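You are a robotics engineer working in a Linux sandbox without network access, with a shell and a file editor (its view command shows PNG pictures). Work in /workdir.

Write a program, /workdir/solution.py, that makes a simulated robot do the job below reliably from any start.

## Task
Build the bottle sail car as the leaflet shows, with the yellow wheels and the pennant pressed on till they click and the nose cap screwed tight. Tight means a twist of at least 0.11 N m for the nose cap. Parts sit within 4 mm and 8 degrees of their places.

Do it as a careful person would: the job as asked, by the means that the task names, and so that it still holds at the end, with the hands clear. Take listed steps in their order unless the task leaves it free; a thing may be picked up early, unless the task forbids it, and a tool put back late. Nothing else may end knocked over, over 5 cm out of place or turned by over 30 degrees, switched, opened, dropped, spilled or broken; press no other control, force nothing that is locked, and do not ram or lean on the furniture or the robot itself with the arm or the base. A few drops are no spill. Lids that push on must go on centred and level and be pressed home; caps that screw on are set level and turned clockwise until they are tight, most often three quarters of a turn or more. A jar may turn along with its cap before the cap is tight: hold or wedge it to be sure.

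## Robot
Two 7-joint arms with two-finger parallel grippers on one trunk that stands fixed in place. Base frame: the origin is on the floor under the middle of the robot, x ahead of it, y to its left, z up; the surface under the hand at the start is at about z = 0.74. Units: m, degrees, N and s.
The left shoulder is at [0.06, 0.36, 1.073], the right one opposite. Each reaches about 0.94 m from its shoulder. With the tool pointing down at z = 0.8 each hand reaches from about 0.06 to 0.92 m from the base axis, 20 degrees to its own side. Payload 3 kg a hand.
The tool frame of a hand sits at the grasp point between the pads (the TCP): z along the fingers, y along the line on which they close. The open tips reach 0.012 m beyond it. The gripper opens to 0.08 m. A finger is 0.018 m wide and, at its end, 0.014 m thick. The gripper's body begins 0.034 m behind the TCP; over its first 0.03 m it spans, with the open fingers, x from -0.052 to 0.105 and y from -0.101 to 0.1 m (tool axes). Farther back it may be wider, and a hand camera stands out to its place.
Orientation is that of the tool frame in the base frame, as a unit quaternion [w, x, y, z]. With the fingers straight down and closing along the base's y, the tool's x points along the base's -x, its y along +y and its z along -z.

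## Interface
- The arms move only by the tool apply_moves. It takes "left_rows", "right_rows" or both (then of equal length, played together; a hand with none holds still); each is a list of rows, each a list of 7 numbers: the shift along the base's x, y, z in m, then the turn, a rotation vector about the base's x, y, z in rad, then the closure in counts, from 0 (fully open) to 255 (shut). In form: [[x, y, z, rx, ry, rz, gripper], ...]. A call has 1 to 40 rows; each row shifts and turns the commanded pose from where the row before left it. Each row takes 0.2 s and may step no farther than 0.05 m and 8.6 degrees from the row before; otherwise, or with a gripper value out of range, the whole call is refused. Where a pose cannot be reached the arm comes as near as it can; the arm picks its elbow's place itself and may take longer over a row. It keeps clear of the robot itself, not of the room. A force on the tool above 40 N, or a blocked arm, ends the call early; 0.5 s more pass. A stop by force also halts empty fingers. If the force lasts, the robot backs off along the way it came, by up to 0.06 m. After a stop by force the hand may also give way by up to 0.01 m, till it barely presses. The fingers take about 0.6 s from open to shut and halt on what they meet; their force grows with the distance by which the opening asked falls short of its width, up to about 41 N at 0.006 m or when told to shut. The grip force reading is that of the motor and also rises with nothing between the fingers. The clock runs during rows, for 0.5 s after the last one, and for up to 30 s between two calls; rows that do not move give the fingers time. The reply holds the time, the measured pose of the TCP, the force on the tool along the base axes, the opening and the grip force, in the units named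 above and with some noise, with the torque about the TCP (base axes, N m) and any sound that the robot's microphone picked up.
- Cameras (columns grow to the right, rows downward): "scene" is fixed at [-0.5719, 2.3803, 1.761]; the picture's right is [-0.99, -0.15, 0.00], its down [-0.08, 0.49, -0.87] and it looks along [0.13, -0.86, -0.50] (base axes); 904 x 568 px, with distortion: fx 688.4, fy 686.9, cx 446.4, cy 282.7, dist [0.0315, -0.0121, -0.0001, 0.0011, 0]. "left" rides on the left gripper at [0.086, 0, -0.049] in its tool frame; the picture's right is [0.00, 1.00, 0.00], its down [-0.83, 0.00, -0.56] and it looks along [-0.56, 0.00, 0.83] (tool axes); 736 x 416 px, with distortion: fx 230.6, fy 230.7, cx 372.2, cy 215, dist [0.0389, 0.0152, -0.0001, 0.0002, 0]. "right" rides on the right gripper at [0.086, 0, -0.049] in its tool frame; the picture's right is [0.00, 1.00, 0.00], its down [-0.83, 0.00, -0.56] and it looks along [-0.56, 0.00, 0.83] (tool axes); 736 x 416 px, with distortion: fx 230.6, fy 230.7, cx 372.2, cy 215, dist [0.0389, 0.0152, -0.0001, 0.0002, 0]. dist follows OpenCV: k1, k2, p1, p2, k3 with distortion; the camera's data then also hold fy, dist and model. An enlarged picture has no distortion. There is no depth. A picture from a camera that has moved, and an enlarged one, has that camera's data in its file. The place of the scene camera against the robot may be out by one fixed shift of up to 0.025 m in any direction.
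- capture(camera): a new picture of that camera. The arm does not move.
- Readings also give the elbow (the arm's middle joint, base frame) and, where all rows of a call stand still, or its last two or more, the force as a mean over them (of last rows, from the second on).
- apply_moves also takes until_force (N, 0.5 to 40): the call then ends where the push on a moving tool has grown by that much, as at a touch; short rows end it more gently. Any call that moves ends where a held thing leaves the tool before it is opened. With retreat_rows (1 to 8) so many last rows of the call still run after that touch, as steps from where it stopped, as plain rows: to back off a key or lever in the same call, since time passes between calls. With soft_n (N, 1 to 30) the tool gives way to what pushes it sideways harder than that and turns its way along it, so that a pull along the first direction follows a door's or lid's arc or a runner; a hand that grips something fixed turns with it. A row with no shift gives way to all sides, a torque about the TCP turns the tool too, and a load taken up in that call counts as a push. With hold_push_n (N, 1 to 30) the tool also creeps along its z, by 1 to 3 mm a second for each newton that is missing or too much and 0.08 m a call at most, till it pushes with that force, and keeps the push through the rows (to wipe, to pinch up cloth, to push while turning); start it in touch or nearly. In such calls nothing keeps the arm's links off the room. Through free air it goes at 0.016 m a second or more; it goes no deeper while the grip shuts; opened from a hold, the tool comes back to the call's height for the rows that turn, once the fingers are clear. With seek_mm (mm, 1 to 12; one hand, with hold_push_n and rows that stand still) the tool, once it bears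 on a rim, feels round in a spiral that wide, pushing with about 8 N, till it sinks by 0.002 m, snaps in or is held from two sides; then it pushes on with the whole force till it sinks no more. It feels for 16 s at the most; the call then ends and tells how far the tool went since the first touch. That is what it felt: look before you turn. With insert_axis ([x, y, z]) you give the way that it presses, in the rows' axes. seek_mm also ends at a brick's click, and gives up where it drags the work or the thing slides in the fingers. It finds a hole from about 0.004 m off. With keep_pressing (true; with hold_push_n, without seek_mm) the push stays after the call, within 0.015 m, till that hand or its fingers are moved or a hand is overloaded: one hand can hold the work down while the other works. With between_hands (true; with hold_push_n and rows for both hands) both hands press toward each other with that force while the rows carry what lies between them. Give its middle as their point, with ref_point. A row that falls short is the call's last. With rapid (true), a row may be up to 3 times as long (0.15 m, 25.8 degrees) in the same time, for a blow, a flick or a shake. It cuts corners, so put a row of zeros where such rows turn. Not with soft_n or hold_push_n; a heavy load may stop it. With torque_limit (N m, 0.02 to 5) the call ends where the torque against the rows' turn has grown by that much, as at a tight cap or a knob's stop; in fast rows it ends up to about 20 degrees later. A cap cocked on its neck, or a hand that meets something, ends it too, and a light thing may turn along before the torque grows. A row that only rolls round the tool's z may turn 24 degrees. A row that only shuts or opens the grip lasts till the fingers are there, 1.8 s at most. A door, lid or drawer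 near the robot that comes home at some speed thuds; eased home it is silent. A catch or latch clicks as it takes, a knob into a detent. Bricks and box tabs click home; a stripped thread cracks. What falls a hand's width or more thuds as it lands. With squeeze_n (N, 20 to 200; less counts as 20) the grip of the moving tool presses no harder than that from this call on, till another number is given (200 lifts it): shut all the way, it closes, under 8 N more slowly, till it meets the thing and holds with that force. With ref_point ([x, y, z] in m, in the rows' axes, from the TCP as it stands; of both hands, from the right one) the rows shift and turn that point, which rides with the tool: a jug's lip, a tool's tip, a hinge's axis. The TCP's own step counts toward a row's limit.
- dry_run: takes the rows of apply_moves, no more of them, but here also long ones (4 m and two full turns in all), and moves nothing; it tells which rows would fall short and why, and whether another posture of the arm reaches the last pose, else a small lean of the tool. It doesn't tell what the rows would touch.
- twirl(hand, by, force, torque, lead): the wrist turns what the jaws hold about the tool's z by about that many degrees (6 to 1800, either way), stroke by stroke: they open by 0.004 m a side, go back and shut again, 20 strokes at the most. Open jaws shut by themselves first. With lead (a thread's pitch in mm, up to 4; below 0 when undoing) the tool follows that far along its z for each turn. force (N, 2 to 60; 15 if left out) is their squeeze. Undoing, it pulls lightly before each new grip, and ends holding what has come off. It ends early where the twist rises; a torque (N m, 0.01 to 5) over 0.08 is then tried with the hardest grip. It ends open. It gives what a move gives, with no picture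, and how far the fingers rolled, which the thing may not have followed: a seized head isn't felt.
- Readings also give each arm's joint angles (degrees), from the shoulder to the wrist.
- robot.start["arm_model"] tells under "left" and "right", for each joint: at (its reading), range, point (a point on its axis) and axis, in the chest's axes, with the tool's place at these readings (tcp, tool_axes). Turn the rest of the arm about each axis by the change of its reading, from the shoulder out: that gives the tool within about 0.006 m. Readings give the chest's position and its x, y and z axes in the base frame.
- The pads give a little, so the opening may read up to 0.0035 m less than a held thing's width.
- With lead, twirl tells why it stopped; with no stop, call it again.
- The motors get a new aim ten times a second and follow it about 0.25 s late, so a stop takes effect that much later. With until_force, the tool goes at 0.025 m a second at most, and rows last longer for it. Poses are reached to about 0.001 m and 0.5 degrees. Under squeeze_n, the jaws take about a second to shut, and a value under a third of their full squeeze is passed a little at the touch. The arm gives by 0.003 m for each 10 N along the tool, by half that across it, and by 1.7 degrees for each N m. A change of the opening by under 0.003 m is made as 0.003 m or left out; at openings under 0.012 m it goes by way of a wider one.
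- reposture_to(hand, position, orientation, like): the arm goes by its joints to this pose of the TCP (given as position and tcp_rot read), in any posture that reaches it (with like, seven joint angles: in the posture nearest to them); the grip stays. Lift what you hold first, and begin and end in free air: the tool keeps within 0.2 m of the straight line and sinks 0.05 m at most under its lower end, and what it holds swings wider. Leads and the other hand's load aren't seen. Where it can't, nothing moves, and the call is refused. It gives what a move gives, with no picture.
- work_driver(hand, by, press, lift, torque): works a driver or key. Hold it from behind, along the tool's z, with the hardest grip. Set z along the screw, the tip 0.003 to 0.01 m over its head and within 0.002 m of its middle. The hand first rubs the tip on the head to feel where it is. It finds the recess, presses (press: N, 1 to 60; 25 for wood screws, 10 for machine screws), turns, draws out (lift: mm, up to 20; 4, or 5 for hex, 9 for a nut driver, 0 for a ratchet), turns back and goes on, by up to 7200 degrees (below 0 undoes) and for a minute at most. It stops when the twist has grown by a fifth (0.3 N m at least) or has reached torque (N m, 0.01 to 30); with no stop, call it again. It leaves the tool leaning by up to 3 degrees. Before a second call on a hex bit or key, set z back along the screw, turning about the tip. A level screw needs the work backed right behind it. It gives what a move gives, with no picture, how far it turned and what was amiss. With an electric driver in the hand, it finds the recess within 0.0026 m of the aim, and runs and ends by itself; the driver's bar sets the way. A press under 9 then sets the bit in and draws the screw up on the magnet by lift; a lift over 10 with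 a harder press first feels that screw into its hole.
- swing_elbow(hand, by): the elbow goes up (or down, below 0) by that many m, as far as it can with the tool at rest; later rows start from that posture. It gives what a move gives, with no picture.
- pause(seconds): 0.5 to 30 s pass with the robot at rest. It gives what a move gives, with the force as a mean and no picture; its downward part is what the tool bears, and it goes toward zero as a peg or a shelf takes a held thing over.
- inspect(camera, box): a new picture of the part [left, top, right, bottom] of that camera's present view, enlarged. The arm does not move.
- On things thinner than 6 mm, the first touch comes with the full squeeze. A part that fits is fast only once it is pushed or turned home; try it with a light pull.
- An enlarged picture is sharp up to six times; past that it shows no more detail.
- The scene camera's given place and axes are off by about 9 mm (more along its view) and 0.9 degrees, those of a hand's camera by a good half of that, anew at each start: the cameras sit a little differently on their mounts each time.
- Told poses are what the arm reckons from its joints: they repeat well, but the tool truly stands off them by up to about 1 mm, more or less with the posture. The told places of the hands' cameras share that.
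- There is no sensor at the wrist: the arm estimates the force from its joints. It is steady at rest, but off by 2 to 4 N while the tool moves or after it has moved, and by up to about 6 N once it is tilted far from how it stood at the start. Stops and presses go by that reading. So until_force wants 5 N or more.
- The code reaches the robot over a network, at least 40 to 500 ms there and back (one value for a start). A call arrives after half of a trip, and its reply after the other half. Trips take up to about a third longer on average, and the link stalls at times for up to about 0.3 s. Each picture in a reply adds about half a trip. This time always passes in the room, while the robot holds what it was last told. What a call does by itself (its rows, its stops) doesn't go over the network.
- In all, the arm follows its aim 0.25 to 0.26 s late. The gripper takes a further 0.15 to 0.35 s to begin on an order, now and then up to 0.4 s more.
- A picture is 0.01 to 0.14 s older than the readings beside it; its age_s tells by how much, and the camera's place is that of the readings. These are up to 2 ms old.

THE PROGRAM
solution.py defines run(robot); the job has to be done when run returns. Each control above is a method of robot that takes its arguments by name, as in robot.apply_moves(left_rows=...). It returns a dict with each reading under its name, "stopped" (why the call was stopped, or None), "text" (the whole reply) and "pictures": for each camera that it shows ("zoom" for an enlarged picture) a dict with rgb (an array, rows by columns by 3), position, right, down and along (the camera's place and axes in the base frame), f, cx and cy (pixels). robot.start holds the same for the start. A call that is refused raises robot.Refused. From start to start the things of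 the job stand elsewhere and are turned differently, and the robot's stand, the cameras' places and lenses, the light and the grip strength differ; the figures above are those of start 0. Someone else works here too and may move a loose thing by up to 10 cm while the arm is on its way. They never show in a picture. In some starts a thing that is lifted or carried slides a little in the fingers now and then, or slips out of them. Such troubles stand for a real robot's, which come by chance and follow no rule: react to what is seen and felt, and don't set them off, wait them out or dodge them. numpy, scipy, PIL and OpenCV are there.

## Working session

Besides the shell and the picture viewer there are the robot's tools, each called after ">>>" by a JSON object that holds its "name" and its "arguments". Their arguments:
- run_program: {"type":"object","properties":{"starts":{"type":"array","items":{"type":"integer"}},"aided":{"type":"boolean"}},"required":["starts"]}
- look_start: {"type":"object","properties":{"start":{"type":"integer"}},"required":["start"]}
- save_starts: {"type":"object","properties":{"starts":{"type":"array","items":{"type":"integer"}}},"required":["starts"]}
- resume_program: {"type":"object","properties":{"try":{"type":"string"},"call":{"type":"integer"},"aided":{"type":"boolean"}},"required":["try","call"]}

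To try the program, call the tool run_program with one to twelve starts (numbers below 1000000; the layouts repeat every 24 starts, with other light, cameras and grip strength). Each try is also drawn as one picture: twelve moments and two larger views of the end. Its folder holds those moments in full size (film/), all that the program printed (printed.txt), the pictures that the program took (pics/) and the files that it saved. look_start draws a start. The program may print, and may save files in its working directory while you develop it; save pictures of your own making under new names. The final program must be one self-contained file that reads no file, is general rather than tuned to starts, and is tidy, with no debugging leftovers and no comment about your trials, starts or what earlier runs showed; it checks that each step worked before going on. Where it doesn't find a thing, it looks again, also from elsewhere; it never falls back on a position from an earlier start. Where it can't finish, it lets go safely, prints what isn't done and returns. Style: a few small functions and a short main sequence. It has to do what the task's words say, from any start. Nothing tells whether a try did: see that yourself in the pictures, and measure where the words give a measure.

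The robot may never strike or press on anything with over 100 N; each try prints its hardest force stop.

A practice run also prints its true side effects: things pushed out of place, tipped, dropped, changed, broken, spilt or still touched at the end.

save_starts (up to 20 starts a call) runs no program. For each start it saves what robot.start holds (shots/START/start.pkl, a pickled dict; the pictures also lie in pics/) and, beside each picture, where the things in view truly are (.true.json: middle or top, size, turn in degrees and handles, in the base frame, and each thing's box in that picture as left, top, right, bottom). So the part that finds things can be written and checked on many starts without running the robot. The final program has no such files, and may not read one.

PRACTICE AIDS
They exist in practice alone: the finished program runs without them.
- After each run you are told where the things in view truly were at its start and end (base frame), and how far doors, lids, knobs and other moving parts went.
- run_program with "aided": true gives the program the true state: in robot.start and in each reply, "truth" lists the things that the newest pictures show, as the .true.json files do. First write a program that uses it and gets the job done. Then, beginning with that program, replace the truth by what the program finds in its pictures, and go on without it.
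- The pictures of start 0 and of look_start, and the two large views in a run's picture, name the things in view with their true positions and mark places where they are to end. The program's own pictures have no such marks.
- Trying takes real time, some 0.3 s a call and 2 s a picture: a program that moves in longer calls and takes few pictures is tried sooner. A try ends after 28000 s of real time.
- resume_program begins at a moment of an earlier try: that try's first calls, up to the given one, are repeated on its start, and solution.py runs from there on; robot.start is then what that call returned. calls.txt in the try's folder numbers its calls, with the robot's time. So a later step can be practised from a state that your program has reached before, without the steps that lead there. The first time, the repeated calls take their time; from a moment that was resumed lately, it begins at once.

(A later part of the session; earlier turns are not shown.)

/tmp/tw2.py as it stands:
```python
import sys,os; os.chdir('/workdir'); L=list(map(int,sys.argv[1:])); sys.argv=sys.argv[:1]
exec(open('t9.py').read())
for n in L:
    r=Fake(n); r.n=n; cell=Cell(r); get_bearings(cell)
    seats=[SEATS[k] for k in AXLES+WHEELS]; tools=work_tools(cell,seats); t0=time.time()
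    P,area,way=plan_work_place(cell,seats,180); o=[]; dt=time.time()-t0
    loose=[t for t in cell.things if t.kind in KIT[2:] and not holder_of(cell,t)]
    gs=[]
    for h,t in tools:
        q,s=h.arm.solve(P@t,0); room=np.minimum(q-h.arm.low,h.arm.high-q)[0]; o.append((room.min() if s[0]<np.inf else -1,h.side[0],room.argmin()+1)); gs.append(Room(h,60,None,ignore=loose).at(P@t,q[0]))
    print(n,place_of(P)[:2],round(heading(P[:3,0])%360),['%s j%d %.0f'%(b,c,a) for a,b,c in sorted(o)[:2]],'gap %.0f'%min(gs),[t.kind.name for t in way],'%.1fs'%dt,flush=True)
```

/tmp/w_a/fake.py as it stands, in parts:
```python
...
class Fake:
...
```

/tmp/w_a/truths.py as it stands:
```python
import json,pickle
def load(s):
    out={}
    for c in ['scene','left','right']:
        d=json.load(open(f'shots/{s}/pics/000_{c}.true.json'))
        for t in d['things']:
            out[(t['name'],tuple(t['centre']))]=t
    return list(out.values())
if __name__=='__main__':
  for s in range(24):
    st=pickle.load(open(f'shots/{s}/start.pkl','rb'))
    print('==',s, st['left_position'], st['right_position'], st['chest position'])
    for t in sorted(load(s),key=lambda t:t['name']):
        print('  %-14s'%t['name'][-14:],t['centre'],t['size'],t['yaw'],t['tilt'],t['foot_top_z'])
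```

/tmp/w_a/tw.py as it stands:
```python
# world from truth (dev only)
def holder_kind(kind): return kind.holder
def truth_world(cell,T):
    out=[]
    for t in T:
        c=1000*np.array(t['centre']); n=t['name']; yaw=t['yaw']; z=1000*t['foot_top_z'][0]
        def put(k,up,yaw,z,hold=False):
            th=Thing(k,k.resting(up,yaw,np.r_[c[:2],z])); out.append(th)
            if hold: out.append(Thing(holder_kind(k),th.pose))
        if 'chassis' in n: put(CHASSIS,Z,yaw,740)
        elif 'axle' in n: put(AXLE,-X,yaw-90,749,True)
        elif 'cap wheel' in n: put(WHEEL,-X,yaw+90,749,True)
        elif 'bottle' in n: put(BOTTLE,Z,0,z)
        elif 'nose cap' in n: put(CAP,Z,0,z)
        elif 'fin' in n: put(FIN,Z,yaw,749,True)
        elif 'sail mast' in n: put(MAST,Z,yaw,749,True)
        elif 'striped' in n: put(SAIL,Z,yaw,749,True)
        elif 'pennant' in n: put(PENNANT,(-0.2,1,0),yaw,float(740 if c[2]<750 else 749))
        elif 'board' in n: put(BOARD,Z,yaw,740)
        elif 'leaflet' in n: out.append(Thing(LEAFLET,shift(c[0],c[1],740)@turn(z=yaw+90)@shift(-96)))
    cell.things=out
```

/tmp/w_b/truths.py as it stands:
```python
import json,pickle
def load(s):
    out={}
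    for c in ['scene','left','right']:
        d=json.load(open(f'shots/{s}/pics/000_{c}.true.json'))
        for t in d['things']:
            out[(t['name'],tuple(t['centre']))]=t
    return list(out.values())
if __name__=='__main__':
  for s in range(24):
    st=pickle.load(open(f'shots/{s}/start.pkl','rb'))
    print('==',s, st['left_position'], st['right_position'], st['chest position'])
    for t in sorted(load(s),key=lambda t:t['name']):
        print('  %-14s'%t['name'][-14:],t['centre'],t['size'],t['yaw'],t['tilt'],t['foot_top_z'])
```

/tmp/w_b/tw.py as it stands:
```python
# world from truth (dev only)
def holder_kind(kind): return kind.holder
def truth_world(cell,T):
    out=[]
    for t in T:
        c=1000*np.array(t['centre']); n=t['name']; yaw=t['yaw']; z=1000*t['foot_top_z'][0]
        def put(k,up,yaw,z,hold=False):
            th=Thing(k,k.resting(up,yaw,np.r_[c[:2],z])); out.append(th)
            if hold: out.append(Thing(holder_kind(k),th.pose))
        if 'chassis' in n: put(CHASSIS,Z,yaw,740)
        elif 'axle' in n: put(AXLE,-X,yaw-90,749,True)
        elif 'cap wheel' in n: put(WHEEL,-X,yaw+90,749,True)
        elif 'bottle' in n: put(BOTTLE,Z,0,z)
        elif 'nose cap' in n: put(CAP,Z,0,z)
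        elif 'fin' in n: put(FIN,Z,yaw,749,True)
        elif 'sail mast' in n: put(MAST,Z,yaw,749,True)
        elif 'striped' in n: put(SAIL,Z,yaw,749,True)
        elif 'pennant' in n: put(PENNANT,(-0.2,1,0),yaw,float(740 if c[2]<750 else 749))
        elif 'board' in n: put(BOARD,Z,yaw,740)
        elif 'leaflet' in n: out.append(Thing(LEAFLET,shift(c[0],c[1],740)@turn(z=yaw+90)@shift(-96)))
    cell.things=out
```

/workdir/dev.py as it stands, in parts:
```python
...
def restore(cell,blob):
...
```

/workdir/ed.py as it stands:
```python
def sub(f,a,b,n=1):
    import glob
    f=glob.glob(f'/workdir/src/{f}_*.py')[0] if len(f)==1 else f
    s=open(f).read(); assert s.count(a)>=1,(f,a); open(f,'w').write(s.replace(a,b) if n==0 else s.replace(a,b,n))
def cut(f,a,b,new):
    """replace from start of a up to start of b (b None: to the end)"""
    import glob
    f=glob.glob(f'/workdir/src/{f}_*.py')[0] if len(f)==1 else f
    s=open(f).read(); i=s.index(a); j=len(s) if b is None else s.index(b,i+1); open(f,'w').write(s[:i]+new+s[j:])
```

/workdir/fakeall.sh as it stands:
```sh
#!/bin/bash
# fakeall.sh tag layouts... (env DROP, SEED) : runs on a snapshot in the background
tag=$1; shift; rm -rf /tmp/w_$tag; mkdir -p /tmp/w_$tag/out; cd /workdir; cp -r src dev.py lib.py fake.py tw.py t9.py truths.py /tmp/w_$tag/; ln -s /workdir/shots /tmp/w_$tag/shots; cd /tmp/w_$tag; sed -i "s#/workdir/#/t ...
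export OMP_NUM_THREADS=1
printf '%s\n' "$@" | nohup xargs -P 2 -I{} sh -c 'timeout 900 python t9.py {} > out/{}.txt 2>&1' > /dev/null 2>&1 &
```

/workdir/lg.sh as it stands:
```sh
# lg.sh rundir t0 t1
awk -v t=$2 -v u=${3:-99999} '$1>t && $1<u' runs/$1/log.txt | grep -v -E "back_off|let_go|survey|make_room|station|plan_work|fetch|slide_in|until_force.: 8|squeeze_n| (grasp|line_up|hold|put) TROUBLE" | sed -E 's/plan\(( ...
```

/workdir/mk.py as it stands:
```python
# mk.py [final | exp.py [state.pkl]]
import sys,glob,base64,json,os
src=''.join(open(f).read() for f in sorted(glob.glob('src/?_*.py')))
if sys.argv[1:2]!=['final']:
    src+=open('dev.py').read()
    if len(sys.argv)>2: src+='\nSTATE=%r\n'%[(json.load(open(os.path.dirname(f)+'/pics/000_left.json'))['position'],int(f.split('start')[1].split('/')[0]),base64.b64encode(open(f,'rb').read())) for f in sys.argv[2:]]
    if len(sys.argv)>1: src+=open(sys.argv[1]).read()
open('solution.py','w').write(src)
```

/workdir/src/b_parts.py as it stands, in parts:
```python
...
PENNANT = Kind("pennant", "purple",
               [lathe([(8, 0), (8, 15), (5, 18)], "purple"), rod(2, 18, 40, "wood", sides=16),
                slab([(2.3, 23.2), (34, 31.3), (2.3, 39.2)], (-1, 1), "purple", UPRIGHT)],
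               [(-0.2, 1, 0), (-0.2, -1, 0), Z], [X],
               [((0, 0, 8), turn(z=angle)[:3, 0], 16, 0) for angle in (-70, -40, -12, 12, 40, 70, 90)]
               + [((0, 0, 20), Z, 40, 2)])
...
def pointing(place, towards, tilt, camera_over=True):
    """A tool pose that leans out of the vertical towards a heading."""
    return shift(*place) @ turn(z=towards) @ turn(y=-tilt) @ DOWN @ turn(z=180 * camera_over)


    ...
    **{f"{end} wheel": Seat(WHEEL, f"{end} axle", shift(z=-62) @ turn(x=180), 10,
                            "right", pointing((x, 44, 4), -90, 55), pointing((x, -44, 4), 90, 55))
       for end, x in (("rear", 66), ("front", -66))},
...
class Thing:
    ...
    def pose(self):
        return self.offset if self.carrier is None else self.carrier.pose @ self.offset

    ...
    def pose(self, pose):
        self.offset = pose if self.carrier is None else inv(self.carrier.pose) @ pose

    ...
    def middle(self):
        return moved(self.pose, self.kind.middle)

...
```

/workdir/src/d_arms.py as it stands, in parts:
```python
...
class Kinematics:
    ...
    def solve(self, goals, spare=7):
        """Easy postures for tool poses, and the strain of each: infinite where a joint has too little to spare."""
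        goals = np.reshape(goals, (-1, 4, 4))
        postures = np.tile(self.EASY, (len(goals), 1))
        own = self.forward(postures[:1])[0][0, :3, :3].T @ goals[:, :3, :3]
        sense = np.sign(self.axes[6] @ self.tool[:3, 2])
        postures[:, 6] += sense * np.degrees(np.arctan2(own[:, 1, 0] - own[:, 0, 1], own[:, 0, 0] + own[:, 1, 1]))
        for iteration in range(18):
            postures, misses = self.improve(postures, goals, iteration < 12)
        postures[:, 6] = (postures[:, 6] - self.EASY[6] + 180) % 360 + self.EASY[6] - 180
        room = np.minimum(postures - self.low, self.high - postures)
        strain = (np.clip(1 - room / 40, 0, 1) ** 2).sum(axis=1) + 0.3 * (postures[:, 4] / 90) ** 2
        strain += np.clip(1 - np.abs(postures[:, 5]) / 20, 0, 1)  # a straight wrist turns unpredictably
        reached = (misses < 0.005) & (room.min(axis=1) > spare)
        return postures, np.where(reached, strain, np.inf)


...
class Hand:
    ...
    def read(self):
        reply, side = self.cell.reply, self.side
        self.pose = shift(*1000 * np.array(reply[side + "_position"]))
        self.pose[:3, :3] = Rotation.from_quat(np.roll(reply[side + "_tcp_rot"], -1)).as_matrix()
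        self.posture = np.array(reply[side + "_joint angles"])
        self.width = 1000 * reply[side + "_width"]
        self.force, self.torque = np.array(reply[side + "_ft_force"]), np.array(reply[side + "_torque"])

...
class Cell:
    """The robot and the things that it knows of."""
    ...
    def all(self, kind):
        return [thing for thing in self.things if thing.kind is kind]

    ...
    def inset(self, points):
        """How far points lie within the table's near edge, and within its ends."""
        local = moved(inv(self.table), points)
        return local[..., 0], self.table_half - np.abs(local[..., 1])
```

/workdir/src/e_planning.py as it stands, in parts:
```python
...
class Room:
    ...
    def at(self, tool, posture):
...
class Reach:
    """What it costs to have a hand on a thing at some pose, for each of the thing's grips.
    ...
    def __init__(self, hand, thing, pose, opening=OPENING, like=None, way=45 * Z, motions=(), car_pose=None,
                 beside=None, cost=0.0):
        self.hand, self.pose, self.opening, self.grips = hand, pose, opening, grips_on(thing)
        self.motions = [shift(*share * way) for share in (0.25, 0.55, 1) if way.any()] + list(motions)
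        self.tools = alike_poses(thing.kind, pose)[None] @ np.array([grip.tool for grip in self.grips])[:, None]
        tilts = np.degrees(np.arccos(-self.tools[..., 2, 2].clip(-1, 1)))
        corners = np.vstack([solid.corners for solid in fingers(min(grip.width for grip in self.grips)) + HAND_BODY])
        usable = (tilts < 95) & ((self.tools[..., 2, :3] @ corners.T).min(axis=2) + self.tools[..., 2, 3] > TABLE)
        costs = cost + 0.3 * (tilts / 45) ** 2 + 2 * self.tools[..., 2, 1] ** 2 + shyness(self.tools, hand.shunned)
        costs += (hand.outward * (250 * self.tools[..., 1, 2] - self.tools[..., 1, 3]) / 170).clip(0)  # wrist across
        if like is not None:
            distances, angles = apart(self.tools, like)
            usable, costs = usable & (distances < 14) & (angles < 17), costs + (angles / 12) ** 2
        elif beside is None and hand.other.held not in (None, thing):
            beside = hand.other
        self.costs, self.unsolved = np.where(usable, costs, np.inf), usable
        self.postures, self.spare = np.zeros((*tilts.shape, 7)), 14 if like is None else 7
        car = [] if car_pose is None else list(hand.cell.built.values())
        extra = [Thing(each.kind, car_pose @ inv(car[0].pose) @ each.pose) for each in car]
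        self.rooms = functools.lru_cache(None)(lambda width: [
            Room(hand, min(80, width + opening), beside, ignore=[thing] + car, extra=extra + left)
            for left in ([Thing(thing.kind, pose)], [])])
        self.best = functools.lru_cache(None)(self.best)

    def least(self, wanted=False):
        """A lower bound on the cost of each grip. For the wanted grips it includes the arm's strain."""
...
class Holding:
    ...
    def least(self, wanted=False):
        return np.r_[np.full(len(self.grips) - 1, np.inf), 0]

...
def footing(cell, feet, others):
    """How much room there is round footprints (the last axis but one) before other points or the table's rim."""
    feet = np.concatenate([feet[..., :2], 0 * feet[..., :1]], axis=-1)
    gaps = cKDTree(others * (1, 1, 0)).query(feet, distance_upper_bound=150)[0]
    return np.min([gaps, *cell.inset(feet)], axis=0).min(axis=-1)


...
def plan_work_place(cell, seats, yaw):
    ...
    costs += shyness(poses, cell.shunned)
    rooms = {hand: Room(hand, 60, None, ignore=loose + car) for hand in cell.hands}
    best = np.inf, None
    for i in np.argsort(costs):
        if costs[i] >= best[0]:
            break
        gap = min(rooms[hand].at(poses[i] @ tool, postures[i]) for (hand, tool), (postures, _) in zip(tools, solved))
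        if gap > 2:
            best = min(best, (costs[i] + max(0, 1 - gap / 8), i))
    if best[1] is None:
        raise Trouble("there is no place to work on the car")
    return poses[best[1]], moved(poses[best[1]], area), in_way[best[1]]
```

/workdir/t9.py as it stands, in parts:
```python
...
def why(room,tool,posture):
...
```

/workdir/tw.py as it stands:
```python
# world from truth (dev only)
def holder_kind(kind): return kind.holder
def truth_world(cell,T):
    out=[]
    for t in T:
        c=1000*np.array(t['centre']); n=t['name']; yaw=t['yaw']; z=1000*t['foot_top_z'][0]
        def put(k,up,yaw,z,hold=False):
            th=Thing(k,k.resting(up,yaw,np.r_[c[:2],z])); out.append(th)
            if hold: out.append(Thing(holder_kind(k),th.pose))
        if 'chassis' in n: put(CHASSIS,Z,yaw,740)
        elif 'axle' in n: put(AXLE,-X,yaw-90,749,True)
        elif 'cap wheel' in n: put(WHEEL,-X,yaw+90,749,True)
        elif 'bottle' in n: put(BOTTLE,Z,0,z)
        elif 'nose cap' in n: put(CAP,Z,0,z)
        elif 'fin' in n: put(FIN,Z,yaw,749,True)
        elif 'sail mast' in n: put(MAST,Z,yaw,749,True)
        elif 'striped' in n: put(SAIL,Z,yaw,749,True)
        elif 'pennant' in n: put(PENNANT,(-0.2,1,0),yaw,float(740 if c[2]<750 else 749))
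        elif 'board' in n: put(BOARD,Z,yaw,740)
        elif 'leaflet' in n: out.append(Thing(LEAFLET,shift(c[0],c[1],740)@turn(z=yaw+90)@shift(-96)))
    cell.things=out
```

```bash
cd /workdir && export OMP_NUM_THREADS=1 && python - <<'EOF'
import sys; sys.path.insert(0,'/workdir')
from ed import *
sub('b','pointing((x, 44, 4), -90, 55), pointing((x, -44, 4), 90, 55)','pointing((x, 44, 8), -90, 55), pointing((x, -44, 8), 90, 55)')
sub('e','max(0, 1 - gap / 8)','max(0, 1 - gap / 6)')
sub('e','14 if like is None else 7','[7] * 6 + [13 if like is None else 7]')
sub('d','(room.min(axis=1) > spare)','(room > spare).all(axis=1)')
EOF
python /tmp/tw2.py $(seq 0 11) > /tmp/o1.txt & python /tmp/tw2.py $(seq 12 23) > /tmp/o2.txt; wait; cat /tmp/o1.txt /tmp/o2.txt;  (timeout 280 python t9.py 14 > /tmp/o1.txt 2>&1 & timeout 280 python t9.py 15 > /tmp/o2.txt 2>&1; wait); cut -c1-220 /tmp/o1.txt /tmp/o2.txt
```

```text
0 [620. 140.] 165 ['r j6 12', 'r j6 13'] gap 6 [] 3.1s
1 [600.   0.] 180 ['l j6 40', 'l j7 41'] gap 6 ['bottle', 'cap', 'pennant'] 2.3s
2 [700.  60.] 180 ['r j2 26', 'r j2 28'] gap 6 ['bottle'] 1.5s
3 [620.  20.] 195 ['l j7 20', 'l j6 25'] gap 6 ['bottle'] 1.1s
4 [640.   0.] 180 ['l j2 38', 'r j2 38'] gap 6 [] 1.4s
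5 [640.  60.] 180 ['r j2 34', 'r j2 36'] gap 6 ['bottle'] 1.6s
6 [600.  40.] 180 ['r j2 39', 'r j2 41'] gap 6 [] 1.4s
7 [620.  60.] 180 ['r j2 36', 'r j2 38'] gap 6 [] 2.3s
8 [600. 140.] 180 ['r j2 32', 'r j2 34'] gap 5 ['bottle'] 1.9s
9 [720.  20.] 180 ['r j2 25', 'r j2 27'] gap 6 ['bottle'] 1.7s
10 [660.  60.] 180 ['r j2 32', 'r j2 34'] gap 6 ['bottle'] 1.2s
11 [680.   0.] 180 ['l j2 33', 'r j2 33'] gap 6 ['bottle'] 1.5s
12 [640.  60.] 180 ['r j2 34', 'r j2 36'] gap 6 ['bottle'] 2.2s
13 [700.  20.] 180 ['r j2 29', 'r j2 30'] gap 6 ['bottle'] 2.7s
14 [660. 100.] 180 ['r j2 29', 'r j2 31'] gap 6 ['bottle'] 1.1s
15 [680. 140.] 180 ['r j2 23', 'r j2 26'] gap 6 ['cap'] 1.6s
16 [640. 140.] 180 ['r j2 29', 'r j2 31'] gap 3 ['bottle'] 2.9s
17 [640.  80.] 180 ['r j2 33', 'r j2 35'] gap 6 ['bottle'] 2.4s
18 [640.  20.] 180 ['r j2 37', 'r j2 38'] gap 6 ['cap'] 1.7s
19 [620. 100.] 180 ['r j2 33', 'r j2 35'] gap 6 [] 1.9s
20 [680.  80.] 180 ['r j2 28', 'r j2 30'] gap 6 ['bottle'] 1.8s
21 [680.  60.] 180 ['r j2 29', 'r j2 31'] gap 6 ['bottle', 'pennant'] 2.5s
22 [660.   0.] 180 ['l j2 35', 'r j2 35'] gap 6 ['bottle'] 1.4s
23 [660.  60.] 180 ['r j2 32', 'r j2 34'] gap 6 ['bottle', 'pennant'] 1.4s
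== layout 14
    - nudge  pennant
The sail car is built.
   built 10 sim 818 s, calls 311, cpu 86 s swings 4
== layout 15
   NOWAY ['take', 'grasp', 'grasp'] from [ 440.  380. 1080.] wall 224 armwall 244 |all 30 to [588. 598. 800.] armwall 2 wall 3 |all 2 strain [0.] [-27. -38.  21. 153.  21.  56. -40.] [ -29.   38.    3.  104.    5.   58. 
the left hand did not arrive: there is no clear way; backing off
The sail car is built.
   built 10 sim 832 s, calls 317, cpu 107 s swings 2
```

```bash
cd /workdir && export OMP_NUM_THREADS=1 && python - <<'EOF'
import sys; sys.path.insert(0,'/workdir')
from ed import *
sub('e','''    return np.min([gaps, *cell.inset(feet)], axis=0).min(axis=-1)''','''    edge, ends = cell.inset(feet)
    return np.min([gaps, edge, ends - 70], axis=0).min(axis=-1)''')
EOF
(V=1 timeout 280 python t9.py 14 > /tmp/o1.txt 2>&1 & timeout 280 python t9.py 15 > /tmp/o2.txt 2>&1; wait); grep -n -i "pennant" /tmp/o1.txt | cut -c1-220; cut -c1-200 /tmp/o2.txt; python - <<'EOF'
import truths
for t in truths.load(14): print(t['name'][:22],[round(1000*x) for x in t['centre']],round(t['yaw']))
EOF
```

```text
134: 683.6 SAVED pennant t=683.60
135: 693.0 fetch  pennant 
136: 693.0 nudge  pennant
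137: 693.0 plan_nudge  pennant
139: 714.4 grasp plan(right c=3.76 w=16 at [ 762. -379.  756.] z[ 0. -0. -1.] x[-0.9 -0.3  0. ] -> [651.  46. 941.] z[-0.5  0.9  0. ] x[-0. -0.  1.]) pennant
140: 726.8 line_up plan(right c=3.76 w=16 at [ 762. -379.  756.] z[ 0. -0. -1.] x[-0.9 -0.3  0. ] -> [651.  46. 941.] z[-0.5  0.9  0. ] x[-0. -0.  1.]) pennant 
141: 743.6 slide_in plan(right c=3.76 w=16 at [ 762. -379.  756.] z[ 0. -0. -1.] x[-0.9 -0.3  0. ] -> [651.  46. 941.] z[-0.5  0.9  0. ] x[-0. -0.  1.]) pennant  3
145: 750.0 fetch  pennant 
146: 750.0 grasp plan(left c=0.16 w=16 at [647.  53. 947.] z[-0.  0. -1.] x[ 1.  -0.1 -0. ] -> [647.  53. 945.] z[-0. -0. -1.] x[ 0.6  0.8 -0. ]) pennant
147: 768.8 line_up plan(left c=0.16 w=16 at [647.  53. 947.] z[-0.  0. -1.] x[ 1.  -0.1 -0. ] -> [647.  53. 945.] z[-0. -0. -1.] x[ 0.6  0.8 -0. ]) pennant 
148: 780.2 slide_in plan(left c=0.16 w=16 at [647.  53. 947.] z[-0.  0. -1.] x[ 1.  -0.1 -0. ] -> [647.  53. 945.] z[-0. -0. -1.] x[ 0.6  0.8 -0. ]) pennant  3
151: 783.8 press_on plan(left c=0.16 w=16 at [647.  53. 947.] z[-0.  0. -1.] x[ 1.  -0.1 -0. ] -> [647.  53. 945.] z[-0. -0. -1.] x[ 0.6  0.8 -0. ]) pennant pennant
164: 808.0 FINAL pennant [0. 0.]
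== layout 15
The sail car is built.
   built 10 sim 822 s, calls 314, cpu 100 s swings 2
car chassis [746, 95, 762] -64
wheel axle [650, 452, 770] -79
wheel axle [665, 379, 770] -79
body bottle [607, 141, 802] 135
sail mast [780, -277, 836] -98
striped sail [782, -158, 794] -98
tail fin [654, -237, 774] -98
cap wheel [771, 478, 770] -79
cap wheel [785, 404, 770] -79
nose cap [913, 400, 746] 120
mast pennant [778, -355, 745] -81
sail car second parts  [717, -188, 757] -98
sail car first parts b [717, 389, 756] -79
```

```bash
cd /workdir && export OMP_NUM_THREADS=1 && grep -l nudge /tmp/w_*/out/*.txt | tr '\n' ' '; cat > /tmp/tw4.py <<'EOF'
import sys,os; os.chdir('/workdir'); L=list(map(int,sys.argv[1:])); sys.argv=sys.argv[:1]
exec(open('t9.py').read())
for n in L:
    r=Fake(n); r.n=n; cell=Cell(r); restore(cell,base64.b64encode(open(f'/tmp/fs/{n}_pennant.pkl','rb').read()))
    p=cell.all(PENNANT)[0]
    print([(t.kind.name,t.middle.round().tolist()) for t in cell.things if np.linalg.norm(t.middle-p.middle)<200], cell.inset(p.middle), p.pose[:3,2])
    R=Reach(cell.right,p,p.pose,9); R.least(True); print(np.isfinite(R.costs).sum())
    full=R.rooms(16)[0]; o=[]
    for i,g in enumerate(R.grips):
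        if np.isfinite(R.costs[i,0]) and g.width==16: o.append((full.at(R.tools[i,0],R.postures[i,0]),i))
    for g,i in sorted(o)[-5:]: cell.right.width=25; print(round(g,1),why(full,R.tools[i,0],R.postures[i,0]))
EOF
python /tmp/tw4.py 14
```

```text
/tmp/w_a/out/7.txt /tmp/w_b/out/14.txt /tmp/w_b/out/19.txt /tmp/w_b/out/3.txt /tmp/w_b/out/7.txt [('mast holder', [780.0, -277.0, 762.0]), ('pennant', [778.0, -355.0, 745.0]), ('parts board', [717.0, -188.0, 744.0])] (array(308.), np.float64(370.0)) [-0.9 -0.3  0. ]
69
-5.3 floor -5 parts board/1 -4 |all -5
-4.8 floor -5 parts board/0 -3 |all -5
-4.8 floor -5 parts board/1 -3 |all -5
-4.8 floor -5 parts board/1 -4 |all -5
-3.3 floor -3 parts board/1 -3 |all -3
```

```bash
cd /workdir && python mk.py && python -c "import solution" && ./fakeall.sh c $(seq 0 23)
```

```text
(no output)
```

>>> {"name": "run_program", "arguments": {"starts": [157,158,159]}}

```text
start 157: the program ran to its end; ended at 1910 s after 947 calls; force stops 0; side effects: none; picture: runs/031_start157/film.png
truly, at the start (base frame, m): car chassis middle [0.708, -0.011, 0.762], turned -83.0 degrees; wheel axle middle [0.677, 0.419, 0.77], turned -101.0 degrees; wheel axle middle [0.663, 0.345, 0.77], turned -101.0 degrees; body bottle middle [0.565, 0.105, 0.802], turned 103.0 degrees; sail mast middle [0.724, -0.437, 0.836], turned -117.0 degrees; striped sail middle [0.764, -0.324, 0.794], turned -117.0 degrees; tail fin middle [0.618, -0.359, 0.774], turned -117.0 degrees; cap wheel middle [0.798, 0.398, 0.77], turned -101.0 degrees; cap wheel middle [0.785, 0.324, 0.77], turned -101.0 degrees; nose cap middle [0.526, 0.312, 0.746], turned 59.0 degrees; mast pennant middle [0.635, -0.292, 0.754], turned 51.0 degrees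; sail car first parts board middle [0.716, 0.335, 0.756], turned -101.0 degrees; sail car second parts board middle [0.693, -0.332, 0.757], turned -117.0 degrees; leaflet middle [1.017, 0.038, 0.873], turned -100.0 degrees
truly, at the end (base frame, m): car chassis middle [0.681, 0.077, 0.768], turned -180.0 degrees; wheel axle middle [0.615, 0.081, 0.753], turned -178.0 degrees; wheel axle middle [0.747, 0.082, 0.753], turned 179.0 degrees; body bottle middle [0.59, 0.569, 0.802], turned 124.0 degrees; sail mast middle [0.724, -0.437, 0.836], turned -117.0 degrees; striped sail middle [0.764, -0.324, 0.794], turned -117.0 degrees; tail fin middle [0.618, -0.359, 0.774], turned -117.0 degrees; cap wheel middle [0.605, -0.06, 0.746], turned -76.0 degrees; cap wheel middle [0.606, -0.538, 0.746], turned -86.0 degrees; nose cap middle [0.526, 0.312, 0.746], turned 59.0 degrees; mast pennant middle [0.635, -0.292, 0.754], turned 51.0 degrees; sail car second parts board middle [0.693, -0.332, 0.757], turned -117.0 degrees; sail car first parts board middle [0.716, 0.336, 0.756], turned -100.0 degrees
the right hand did not arrive: None; backing off
the yellow wheel is not where it was; backing off
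the yellow wheel is not where it was; backing off
the yellow wheel is not where it was
something slipped out of the left hand; backing off
something slipped out of the right hand; backing off
no grip on the yellow wheel serves; backing off
no grip on the yellow wheel serves; backing off
Not done: rear wheel, front wheel, bottle, cap, fin, mast, sail, pennant, the last check

start 158: the program ran to its end; ended at 2000 s after 995 calls; force stops 0; side effects: car chassis is still touched; picture: runs/031_start158/film.png
truly, at the start (base frame, m): car chassis middle [0.746, 0.096, 0.762], turned -64.0 degrees; wheel axle middle [0.65, 0.452, 0.77], turned -79.0 degrees; wheel axle middle [0.665, 0.379, 0.77], turned -79.0 degrees; body bottle middle [0.607, 0.142, 0.802], turned 135.0 degrees; sail mast middle [0.78, -0.277, 0.836], turned -98.0 degrees; striped sail middle [0.782, -0.157, 0.794], turned -98.0 degrees; tail fin middle [0.655, -0.237, 0.774], turned -98.0 degrees; cap wheel middle [0.77, 0.478, 0.77], turned -79.0 degrees; cap wheel middle [0.785, 0.405, 0.77], turned -79.0 degrees; nose cap middle [0.913, 0.4, 0.746], turned 120.0 degrees; mast pennant middle [0.778, -0.355, 0.745], turned -81.0 degrees; sail car second parts board middle [0.717, -0.187, 0.757], turned -98.0 degrees
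truly, at the end (base frame, m): car chassis middle [0.678, 0.092, 0.776], turned -60.0 degrees; wheel axle middle [0.711, 0.034, 0.761], turned -60.0 degrees; wheel axle middle [0.645, 0.148, 0.761], turned -60.0 degrees; body bottle middle [0.665, 0.115, 0.793], turned 29.0 degrees; sail mast middle [0.703, 0.049, 0.859], turned -116.0 degrees; striped sail middle [0.783, -0.157, 0.794], turned -98.0 degrees; tail fin middle [0.724, 0.012, 0.796], turned -60.0 degrees; cap wheel middle [0.678, 0.168, 0.761], turned -60.0 degrees; cap wheel middle [0.743, 0.053, 0.761], turned -60.0 degrees; nose cap middle [0.637, 0.166, 0.792], turned 31.0 degrees; mast pennant middle [0.778, -0.355, 0.745], turned -81.0 degrees; sail car first parts board middle [0.717, 0.389, 0.756], turned -79.0 degrees; sail car second parts board middle [0.718, -0.187, 0.757], turned -98.0 degrees; leaflet middle [1.036, 0.138, 0.873], turned -99.0 degrees
the sail can't be made out; backing off
the sail can't be made out; backing off
the sail can't be made out; backing off
the sail can't be made out; backing off
no grip on the chassis serves; backing off
the sail can't be made out; backing off
the sail can't be made out; backing off
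the sail can't be made out; backing off
DEV CAP; not done: ['sail', 'pennant']

start 159: the program ran to its end; ended at 2006 s after 876 calls; force stops 0; side effects: car mast is still touched; picture: runs/031_start159/film.png
truly, at the start (base frame, m): car chassis middle [0.771, 0.105, 0.762], turned -78.0 degrees; wheel axle middle [0.719, 0.45, 0.77], turned -83.0 degrees; wheel axle middle [0.728, 0.376, 0.77], turned -83.0 degrees; body bottle middle [0.815, 0.647, 0.802], turned 107.0 degrees; sail mast middle [0.767, -0.293, 0.837], turned -99.0 degrees; striped sail middle [0.772, -0.173, 0.794], turned -99.0 degrees; tail fin middle [0.644, -0.252, 0.774], turned -99.0 degrees; cap wheel middle [0.841, 0.466, 0.77], turned -83.0 degrees; cap wheel middle [0.85, 0.391, 0.77], turned -83.0 degrees; nose cap middle [0.641, 0.183, 0.746], turned -26.0 degrees; mast pennant middle [0.694, -0.059, 0.745], turned -119.0 degrees; sail car second parts board middle [0.707, -0.203, 0.757], turned -99.0 degrees; sail car first parts board middle [0.78, 0.382, 0.756], turned -83.0 degrees
truly, at the end (base frame, m): car chassis middle [0.66, 0.084, 0.776], turned -103.0 degrees; wheel axle middle [0.643, 0.02, 0.761], turned -103.0 degrees; wheel axle middle [0.673, 0.149, 0.761], turned -103.0 degrees; body bottle middle [0.665, 0.108, 0.793], turned 166.0 degrees; sail mast middle [0.65, 0.037, 0.883], turned 153.0 degrees; striped sail middle [0.772, -0.173, 0.794], turned -98.0 degrees; tail fin middle [0.639, -0.005, 0.796], turned -103.0 degrees; cap wheel middle [0.68, 0.011, 0.761], turned -103.0 degrees; cap wheel middle [0.71, 0.14, 0.761], turned -103.0 degrees; nose cap middle [0.679, 0.165, 0.793], turned 167.0 degrees; mast pennant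 middle [0.65, -0.42, 0.745], turned 78.0 degrees; sail car second parts board middle [0.707, -0.203, 0.757], turned -99.0 degrees; sail car first parts board middle [0.78, 0.382, 0.756], turned -83.0 degrees; leaflet middle [1.051, 0.119, 0.873], turned -92.0 degrees
something slipped out of the right hand; backing off
the right hand did not arrive: there is no clear way; backing off
the right hand did not arrive: there is no clear way; backing off
DEV CAP; not done: ['mast', 'sail', 'pennant']
```

```bash
cd /workdir; grep -c . /tmp/w_c/out/*.txt | tr '\n' ' ' | sed 's#/tmp/w_c/out/##g'; echo; grep -h -v -E "^The sail|^== |   built 10" /tmp/w_c/out/*.txt | cut -c1-170 | head -30; grep -E "SAVED|TROUBLE|SLIP|LODGED|recover" runs/031_start157/log.txt | cut -c1-150 | head -60
```

```text
0.txt:5 1.txt:3 10.txt:4 11.txt:3 12.txt:3 13.txt:3 14.txt:4 15.txt:3 16.txt:9 17.txt:3 18.txt:3 19.txt:7 2.txt:3 20.txt:3 21.txt:15 22.txt:3 23.txt:3 3.txt:9 4.txt:4 5.txt:4 6.txt:3 7.txt:6 8.txt:3 9.txt:3 
   CLASH left floor -3 parts board/1 1 |all -3 -3.5 t=414 in ['take', 'take', 'grasp', 'grasp']
   CLASH left cap floor -5.0 t=417 in ['fetch', 'prepare', 'take', 'take']
   CLASH left cap floor -5.0 t=459 in ['fetch', 'prepare', 'take', 'take']
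    - nudge  pennant
   CLASH right sail/7 -12 floor 4 |all -12 -12.5 t=173 in ['<genexpr>', 'fit_axles', 'put']
   CLASH right sail/7 -12 chassis/0 -0 |all -12 -12.5 t=174 in ['fit_axles', 'put', 'let_go', 'set_jaws']
   CLASH right sail/7 -12 chassis/0 6 |all -12 -12.5 t=176 in ['<genexpr>', 'fit_axles', 'put', 'let_go']
   CLASH right sail/7 -12 floor 24 |all -12 -12.5 t=182 in ['survey', 'park', 'travel', 'travel']
   NOWAY ['take', 'grasp', 'grasp'] from [ 440. -380. 1080.] bottle/0 222 wall 224 |all 30 to [ 670. -475.  805.] armthing -22 bottle/0 16 |all -22 strain [0.5] [-13. -36
the right hand did not arrive: there is no clear way; backing off
   CLASH right cap/5 -6 floor 4 |all -6 -6.4 t=148 in ['<genexpr>', 'fit_axles', 'put']
   CLASH right cap/5 -6 chassis/0 -0 |all -6 -6.4 t=149 in ['fit_axles', 'put', 'let_go', 'set_jaws']
   CLASH right cap/5 -3 chassis/0 6 |all -3 -3.4 t=150 in ['<genexpr>', 'fit_axles', 'put', 'let_go']
    - nudge  pennant
   NOWAY ['fit_cap', 'start_cap', 'line_up'] from [673. 302. 816.] axle holder/5 24 bottle/0 28 |all 20 to [672. 297. 795.] axle holder/4 -3 floor 11 |all -3 strain [0.1]
the left hand did not arrive: there is no clear way; backing off
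    - plan_rest  cap
   NOWAY ['fit_cap', 'start_cap', 'line_up'] from [673. 302. 816.] axle holder/5 24 bottle/0 28 |all 20 to [672. 297. 795.] axle holder/4 -3 floor 11 |all -3 strain [0.1]
the left hand did not arrive: there is no clear way; backing off
    - plan_rest  cap
   NOWAY ['fit_cap', 'start_cap', 'line_up'] from [673. 302. 816.] axle holder/5 24 bottle/0 28 |all 20 to [672. 297. 795.] axle holder/4 -3 floor 11 |all -3 strain [0.1]
the left hand did not arrive: there is no clear way; backing off
    - plan_rest  cap
   NOWAY ['fit_cap', 'start_cap', 'line_up'] from [673. 302. 816.] axle holder/5 24 bottle/0 28 |all 20 to [672. 297. 795.] axle holder/4 -3 floor 11 |all -3 strain [0.1]
the left hand did not arrive: there is no clear way; backing off
    - plan_rest  cap
   CLASH left armthing -17 floor 6 |all -17 -17.3 t=144 in ['take', 'take', 'grasp', 'grasp']
   CLASH left armthing -17 floor 6 |all -17 -17.3 t=145 in ['grasp', 'grasp', 'pinch', 'set_jaws']
   CLASH left armthing -12 floor 13 |all -12 -12.3 t=147 in ['fetch_for', 'fetch', 'take', 'take']
    - nudge  pennant
 252.6 SAVED front_axle t=252.60
 492.0 SAVED rear_wheel t=492.00
 601.8 line_up TROUBLE the right hand did not arrive: None
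 601.8 TROUBLE the right hand did not arrive: None
 601.8 recover 
 619.6 SAVED rear_wheel t=619.60
 662.3 grasp TROUBLE the yellow wheel is not where it was
 662.3 fetch TROUBLE the yellow wheel is not where it was
 662.3 TROUBLE the yellow wheel is not where it was
 662.3 recover 
 662.3 SAVED rear_wheel t=662.30
 754.1 fetch TROUBLE the yellow wheel is not where it was
 754.1 TROUBLE the yellow wheel is not where it was
 754.1 recover 
 758.4 SLIP/REFUSED t position: [-0.0002, 0.0, 1.073] | chest axes: [[1.0, 0.0, 0.0], [0.0, 1.0, 0.0], [0.0, 0.0, 1.0]] | stopped in row 1 (left hand)
 758.4 lower TROUBLE something slipped out of the left hand
 758.4 set_aside TROUBLE something slipped out of the left hand
 758.4 recover TROUBLE something slipped out of the left hand
 758.4 TROUBLE something slipped out of the left hand
 758.4 recover 
 761.0 SAVED rear_wheel t=761.00
1202.5 SLIP/REFUSED  position: [-0.0002, 0.0, 1.073] | chest axes: [[1.0, 0.0, 0.0], [0.0, 1.0, 0.0], [0.0, 0.0, 1.0]] | stopped in row 5 (right hand)
1202.5 put TROUBLE something slipped out of the right hand
1202.5 fetch TROUBLE something slipped out of the right hand
1202.5 TROUBLE something slipped out of the right hand
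1202.5 recover 
1205.1 SAVED rear_wheel t=1205.10
1566.3 fetch TROUBLE no grip on the yellow wheel serves
1566.3 TROUBLE no grip on the yellow wheel serves
1566.3 recover 
1566.3 SAVED rear_wheel t=1566.30
1904.1 fetch TROUBLE no grip on the yellow wheel serves
1904.1 TROUBLE no grip on the yellow wheel serves
```

View /workdir/runs/031_start157/film.png

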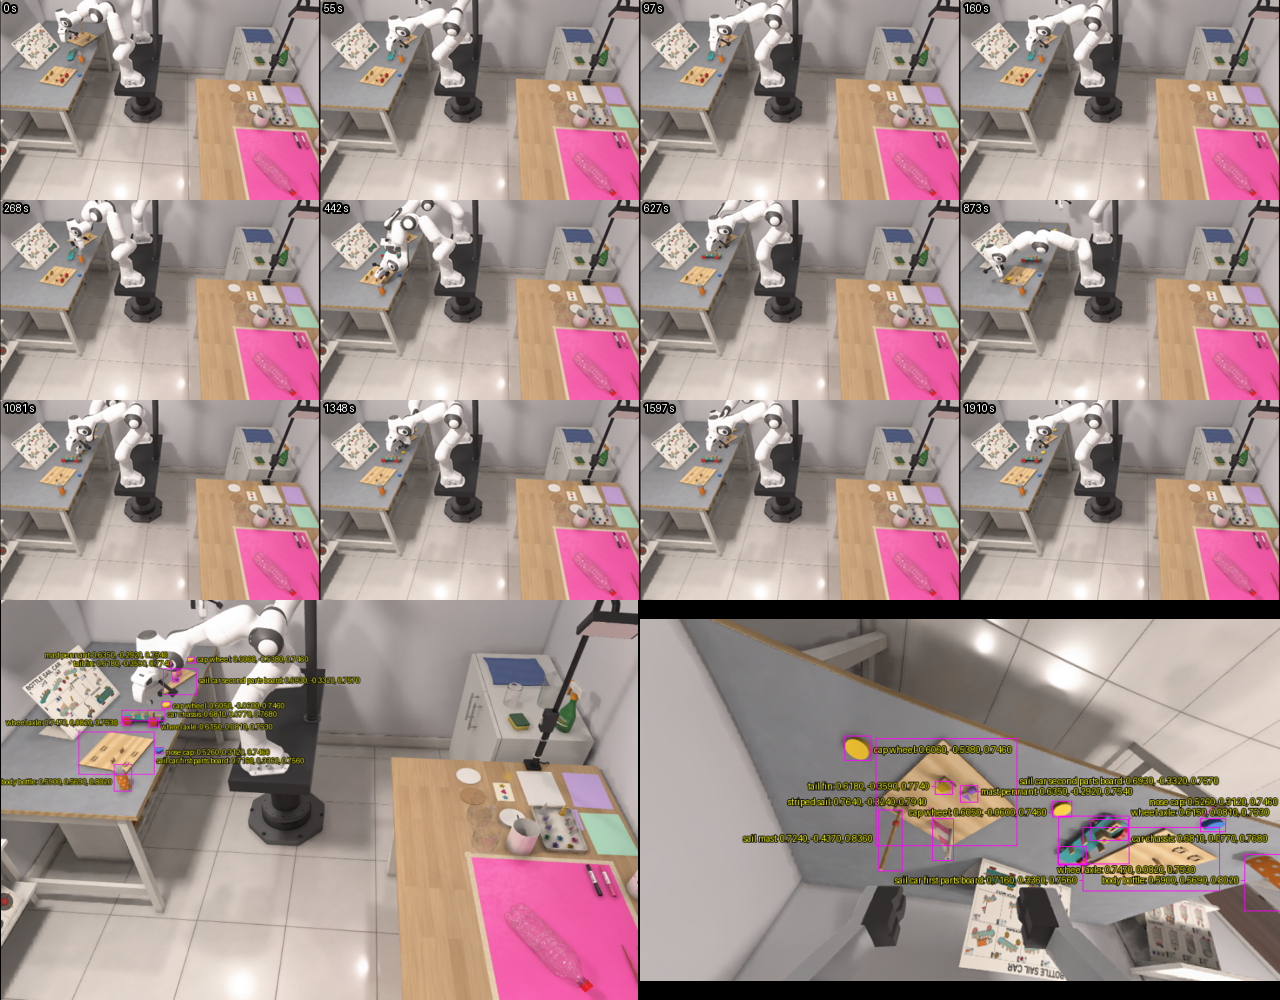

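```bash
cd /workdir && ./lg.sh 031_start157 492 800 | cut -c1-200 | head -90
```

```text
 499.2 -> [pose[700. 20. 761.] h180 []]
 499.2 plan_regrip yellow wheel [ ] []
 499.2 -> plan(left w42 [787. 325. 769.] z[ 0.2 -0. -1. ])
 499.2 grasp plan(left w42 [787. 325. 769.] z[ 0.2 -0. -1. ]) yellow wheel
 528.6 fit#62 yellow wheel 0.81/281 d=[-1.2 -0.9 0.2 -0.1 -0.2 0.2]
 536.0 fit#63 yellow wheel 0.84/339 d=[-0. 0.4 0.6 0.5 2. 0.1]
 536.0 put plan(left w42 [787. 325. 769.] z[ 0.2 -0. -1. ]) yellow wheel
 549.0 fit#64 yellow wheel 0.85/337 d=[-0.5 -0.2 -0.3 0.5 0.2 0.1]
 552.0 l 8 {'until_force': 7} [ 575.1 -105.1 760.8] w41.0 F [ 2. -3.1 5.3] 
 554.8 fit#65 yellow wheel 0.86/344 d=[ 0.7 2.3 -0.1 -0.4 -0.6 1.3]
 554.8 grasp plan(right w42 [ 579. -104. 760.] z[-0.7 0.4 -0.6]) yellow wheel
 568.2 fit#66 yellow wheel 0.66/405 d=[-0.7 -0. 0.1 0.1 0.1 -0.3]
 575.8 fit#67 yellow wheel 0.90/442 d=[-0.5 -0.2 0.6 -0.3 0.1 -0.2]
 581.3 hold left axle pose[ 66. -44. 8.] h90 [pose[ 2. -162. 31.] h0]
 581.3 grasp plan(left w42 [634. 59. 760.] z[-0. -0.6 -0.8]) axle
 588.3 fit#68 axle 0.96/98 d=[ 0.8 -1.8 1.5 1.1 0.1 0.1] chassis 0.98/480 d=[ 0.8 -1.2 1.2 0.6 0.1 0.2]
 595.6 fit#69 axle 0.84/180 d=[-0.2 -0. 0.4 0.6 0.6 0.4] chassis 0.90/94 d=[ 0. 0. -0.8 0.8 0.6 0.4]
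 595.6 line_up plan(right w42 [ 579. -104. 760.] z[-0.7 0.4 -0.6]) yellow wheel 
 601.8 TROUBLE the right hand did not arrive: None
 601.8 recover 
 601.8 lower left
 602.9 l 2 {'until_force': 6} [633.7 62.8 760.7] w41.0 F [ 2.8 -2.7 2.8] stopped in row 2 (left hand): the force on the tool changed by as much as was asked; the commande
 605.4 set_aside right
 605.4 fit#70 yellow wheel 0.50/171 d=[-0.9 0.2 -3.3 7.6 -0.2 0.8]
 605.4 plan_rest yellow wheel [] 
 605.4 -> plan(right w42 [638. -44. 769.] z[-0. 0.8 -0.6])
 605.4 put plan(right w42 [638. -44. 769.] z[-0. 0.8 -0.6]) yellow wheel
 613.5 fit#71 yellow wheel 0.49/166 d=[-0.1 -0.5 -1.3 0.8 -0.7 -0.1]
 616.9 r 8 {'until_force': 7} [ 710.2 -107.7 768.1] w40.9 F [-2.1 1.7 2.6] stopped in row 8 (right hand): the force on the tool changed by as much as was asked; the comma
 619.6 fit#72 yellow wheel 0.74/200 d=[ 0.3 -1.1 -10.7 46.8 -30.7 -0.7]
 619.6 SAVED rear_wheel t=619.60
 633.4 GONE yellow wheel
 633.4 fit#73 yellow wheel 0.14/66 d=[-0.5 11.7 -0.2 -2.6 -3.1 -0.4]
 633.4 fit#74 yellow wheel 0.03/115 d=[ 0.7 -1.1 0.3 2.4 0.1 -0.3]
 633.4 recognise#75 yellow [ 676. -136. 780.] -> ('yellow wheel', [712.0, -105.0, 746.0], [0.0, 0.0, 1.0], -2, '') 3.4s
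 633.4 -> [pose[700. 22. 761.] h-180 []]
 633.4 plan_regrip yellow wheel [ ] []
 633.4 -> plan(inf)
 633.4 plan_meeting yellow wheel [ ] []
 633.4 -> plan(inf)
 633.4 plan_rest yellow wheel [ ]
 633.4 -> plan(right w42 [ 712. -105. 754.] z[ 0. 0. -1.])
 633.4 grasp plan(right w42 [ 712. -105. 754.] z[ 0. 0. -1.]) yellow wheel
 662.3 fit#76 yellow wheel 0.00/171 d=[0.4 0.2 0. 0. 0. 0.3]
 662.3 TROUBLE the yellow wheel is not where it was
 662.3 recover 
 662.3 SAVED rear_wheel t=662.30
 668.7 GONE yellow wheel
 668.7 fit#77 yellow wheel 0.13/62 d=[-0.1 11.8 -0.2 -2.5 1.3 1.6]
 668.7 fit#78 yellow wheel 0.07/116 d=[ 1.1 -2.4 0. -0.1 -0.4 -1.1]
 668.7 recognise#79 yellow [ 748. -146. 780.] -> ('yellow wheel', [792.0, -116.0, 746.0], [0.0, 0.0, 1.0], -1, '') 4.0s
 668.7 -> [pose[700. 22. 761.] h-180 [yellow wheel]]
 668.7 grasp plan(right w42 [ 792. -116. 754.] z[ 0. 0. -1.]) yellow wheel
 687.4 fit#80 yellow wheel 0.99/173 d=[-0.9 0.7 -0.5 0.1 -0.2 0.5]
 694.1 fit#81 yellow wheel 0.75/155 d=[ 0.7 -0.4 -0.5 -0.1 0.2 -0. ]
 694.1 put plan(right w42 [ 792. -116. 754.] z[ 0. 0. -1.]) yellow wheel
 710.6 fit#82 yellow wheel 0.92/158 d=[-0.7 0. -3.9 0.1 0.8 -0. ]
 713.5 r 8 {'until_force': 7} [ 606.3 -539.4 757.5] w40.7 F [-1.2 0.6 1.6] 
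 716.1 fit#83 yellow wheel 0.98/174 d=[ 0.6 -0.1 -0.4 0.2 0.3 1. ]
 716.1 plan_regrip yellow wheel [ ] []
 716.1 -> plan(left w42 [799. 399. 770.] z[ 0.2 -0. -1. ])
 716.1 grasp plan(left w42 [799. 399. 770.] z[ 0.2 -0. -1. ]) yellow wheel
 746.8 fit#84 yellow wheel 0.79/276 d=[-1. 0.1 -0. -0.1 -0.8 -0.2]
 754.1 fit#85 yellow wheel 0.04/409 d=[-22.2 5.5 2.5 4.1 10.6 -1. ]
 754.1 TROUBLE the yellow wheel is not where it was
 754.1 recover 
 754.1 set_aside left
 754.1 fit#86 yellow wheel 0.09/288 d=[ 2.8 -0.8 -11. -3.3 -18.3 0.3]
 754.1 lower left
 758.4 SLIP/REFUSED t position: [-0.0002, 0.0, 1.073] | chest axes: [[1.0, 0.0, 0.0], [0.0, 1.0, 0.0], [0.0, 0.0, 1.0]] | stopped in row 1 (left hand): the held thing lef
 758.4 lower TROUBLE something slipped out of the left hand
 758.4 set_aside TROUBLE something slipped out of the left hand
 758.4 recover TROUBLE something slipped out of the left hand
 758.4 TROUBLE something slipped out of the left hand
 758.4 recover 
 761.0 SAVED rear_wheel t=761.00
 766.0 recognise#87 yellow [746. 333. 780.] -> None 7.4s
 766.0 recognise#88 yellow [732. 404. 780.] -> ('yellow wheel', [779.0, 404.0, 756.0], [-0.25, -0.03, -0.97], -178, 'vague') 4.4s
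 766.0 -> [pose[680. 80. 761.] h180 []]
 766.0 study chassis
 795.7 recognise#89 teal [728. 21. 761.] -> ('chassis', [700.0, 19.0, 767.0], [0.0, -0.23, 0.97], -179, 'vague') 6.8s
 795.7 grasp plan(right w56 [686. 16. 779.] z[-0. 0.2 -1. ]) chassis
```

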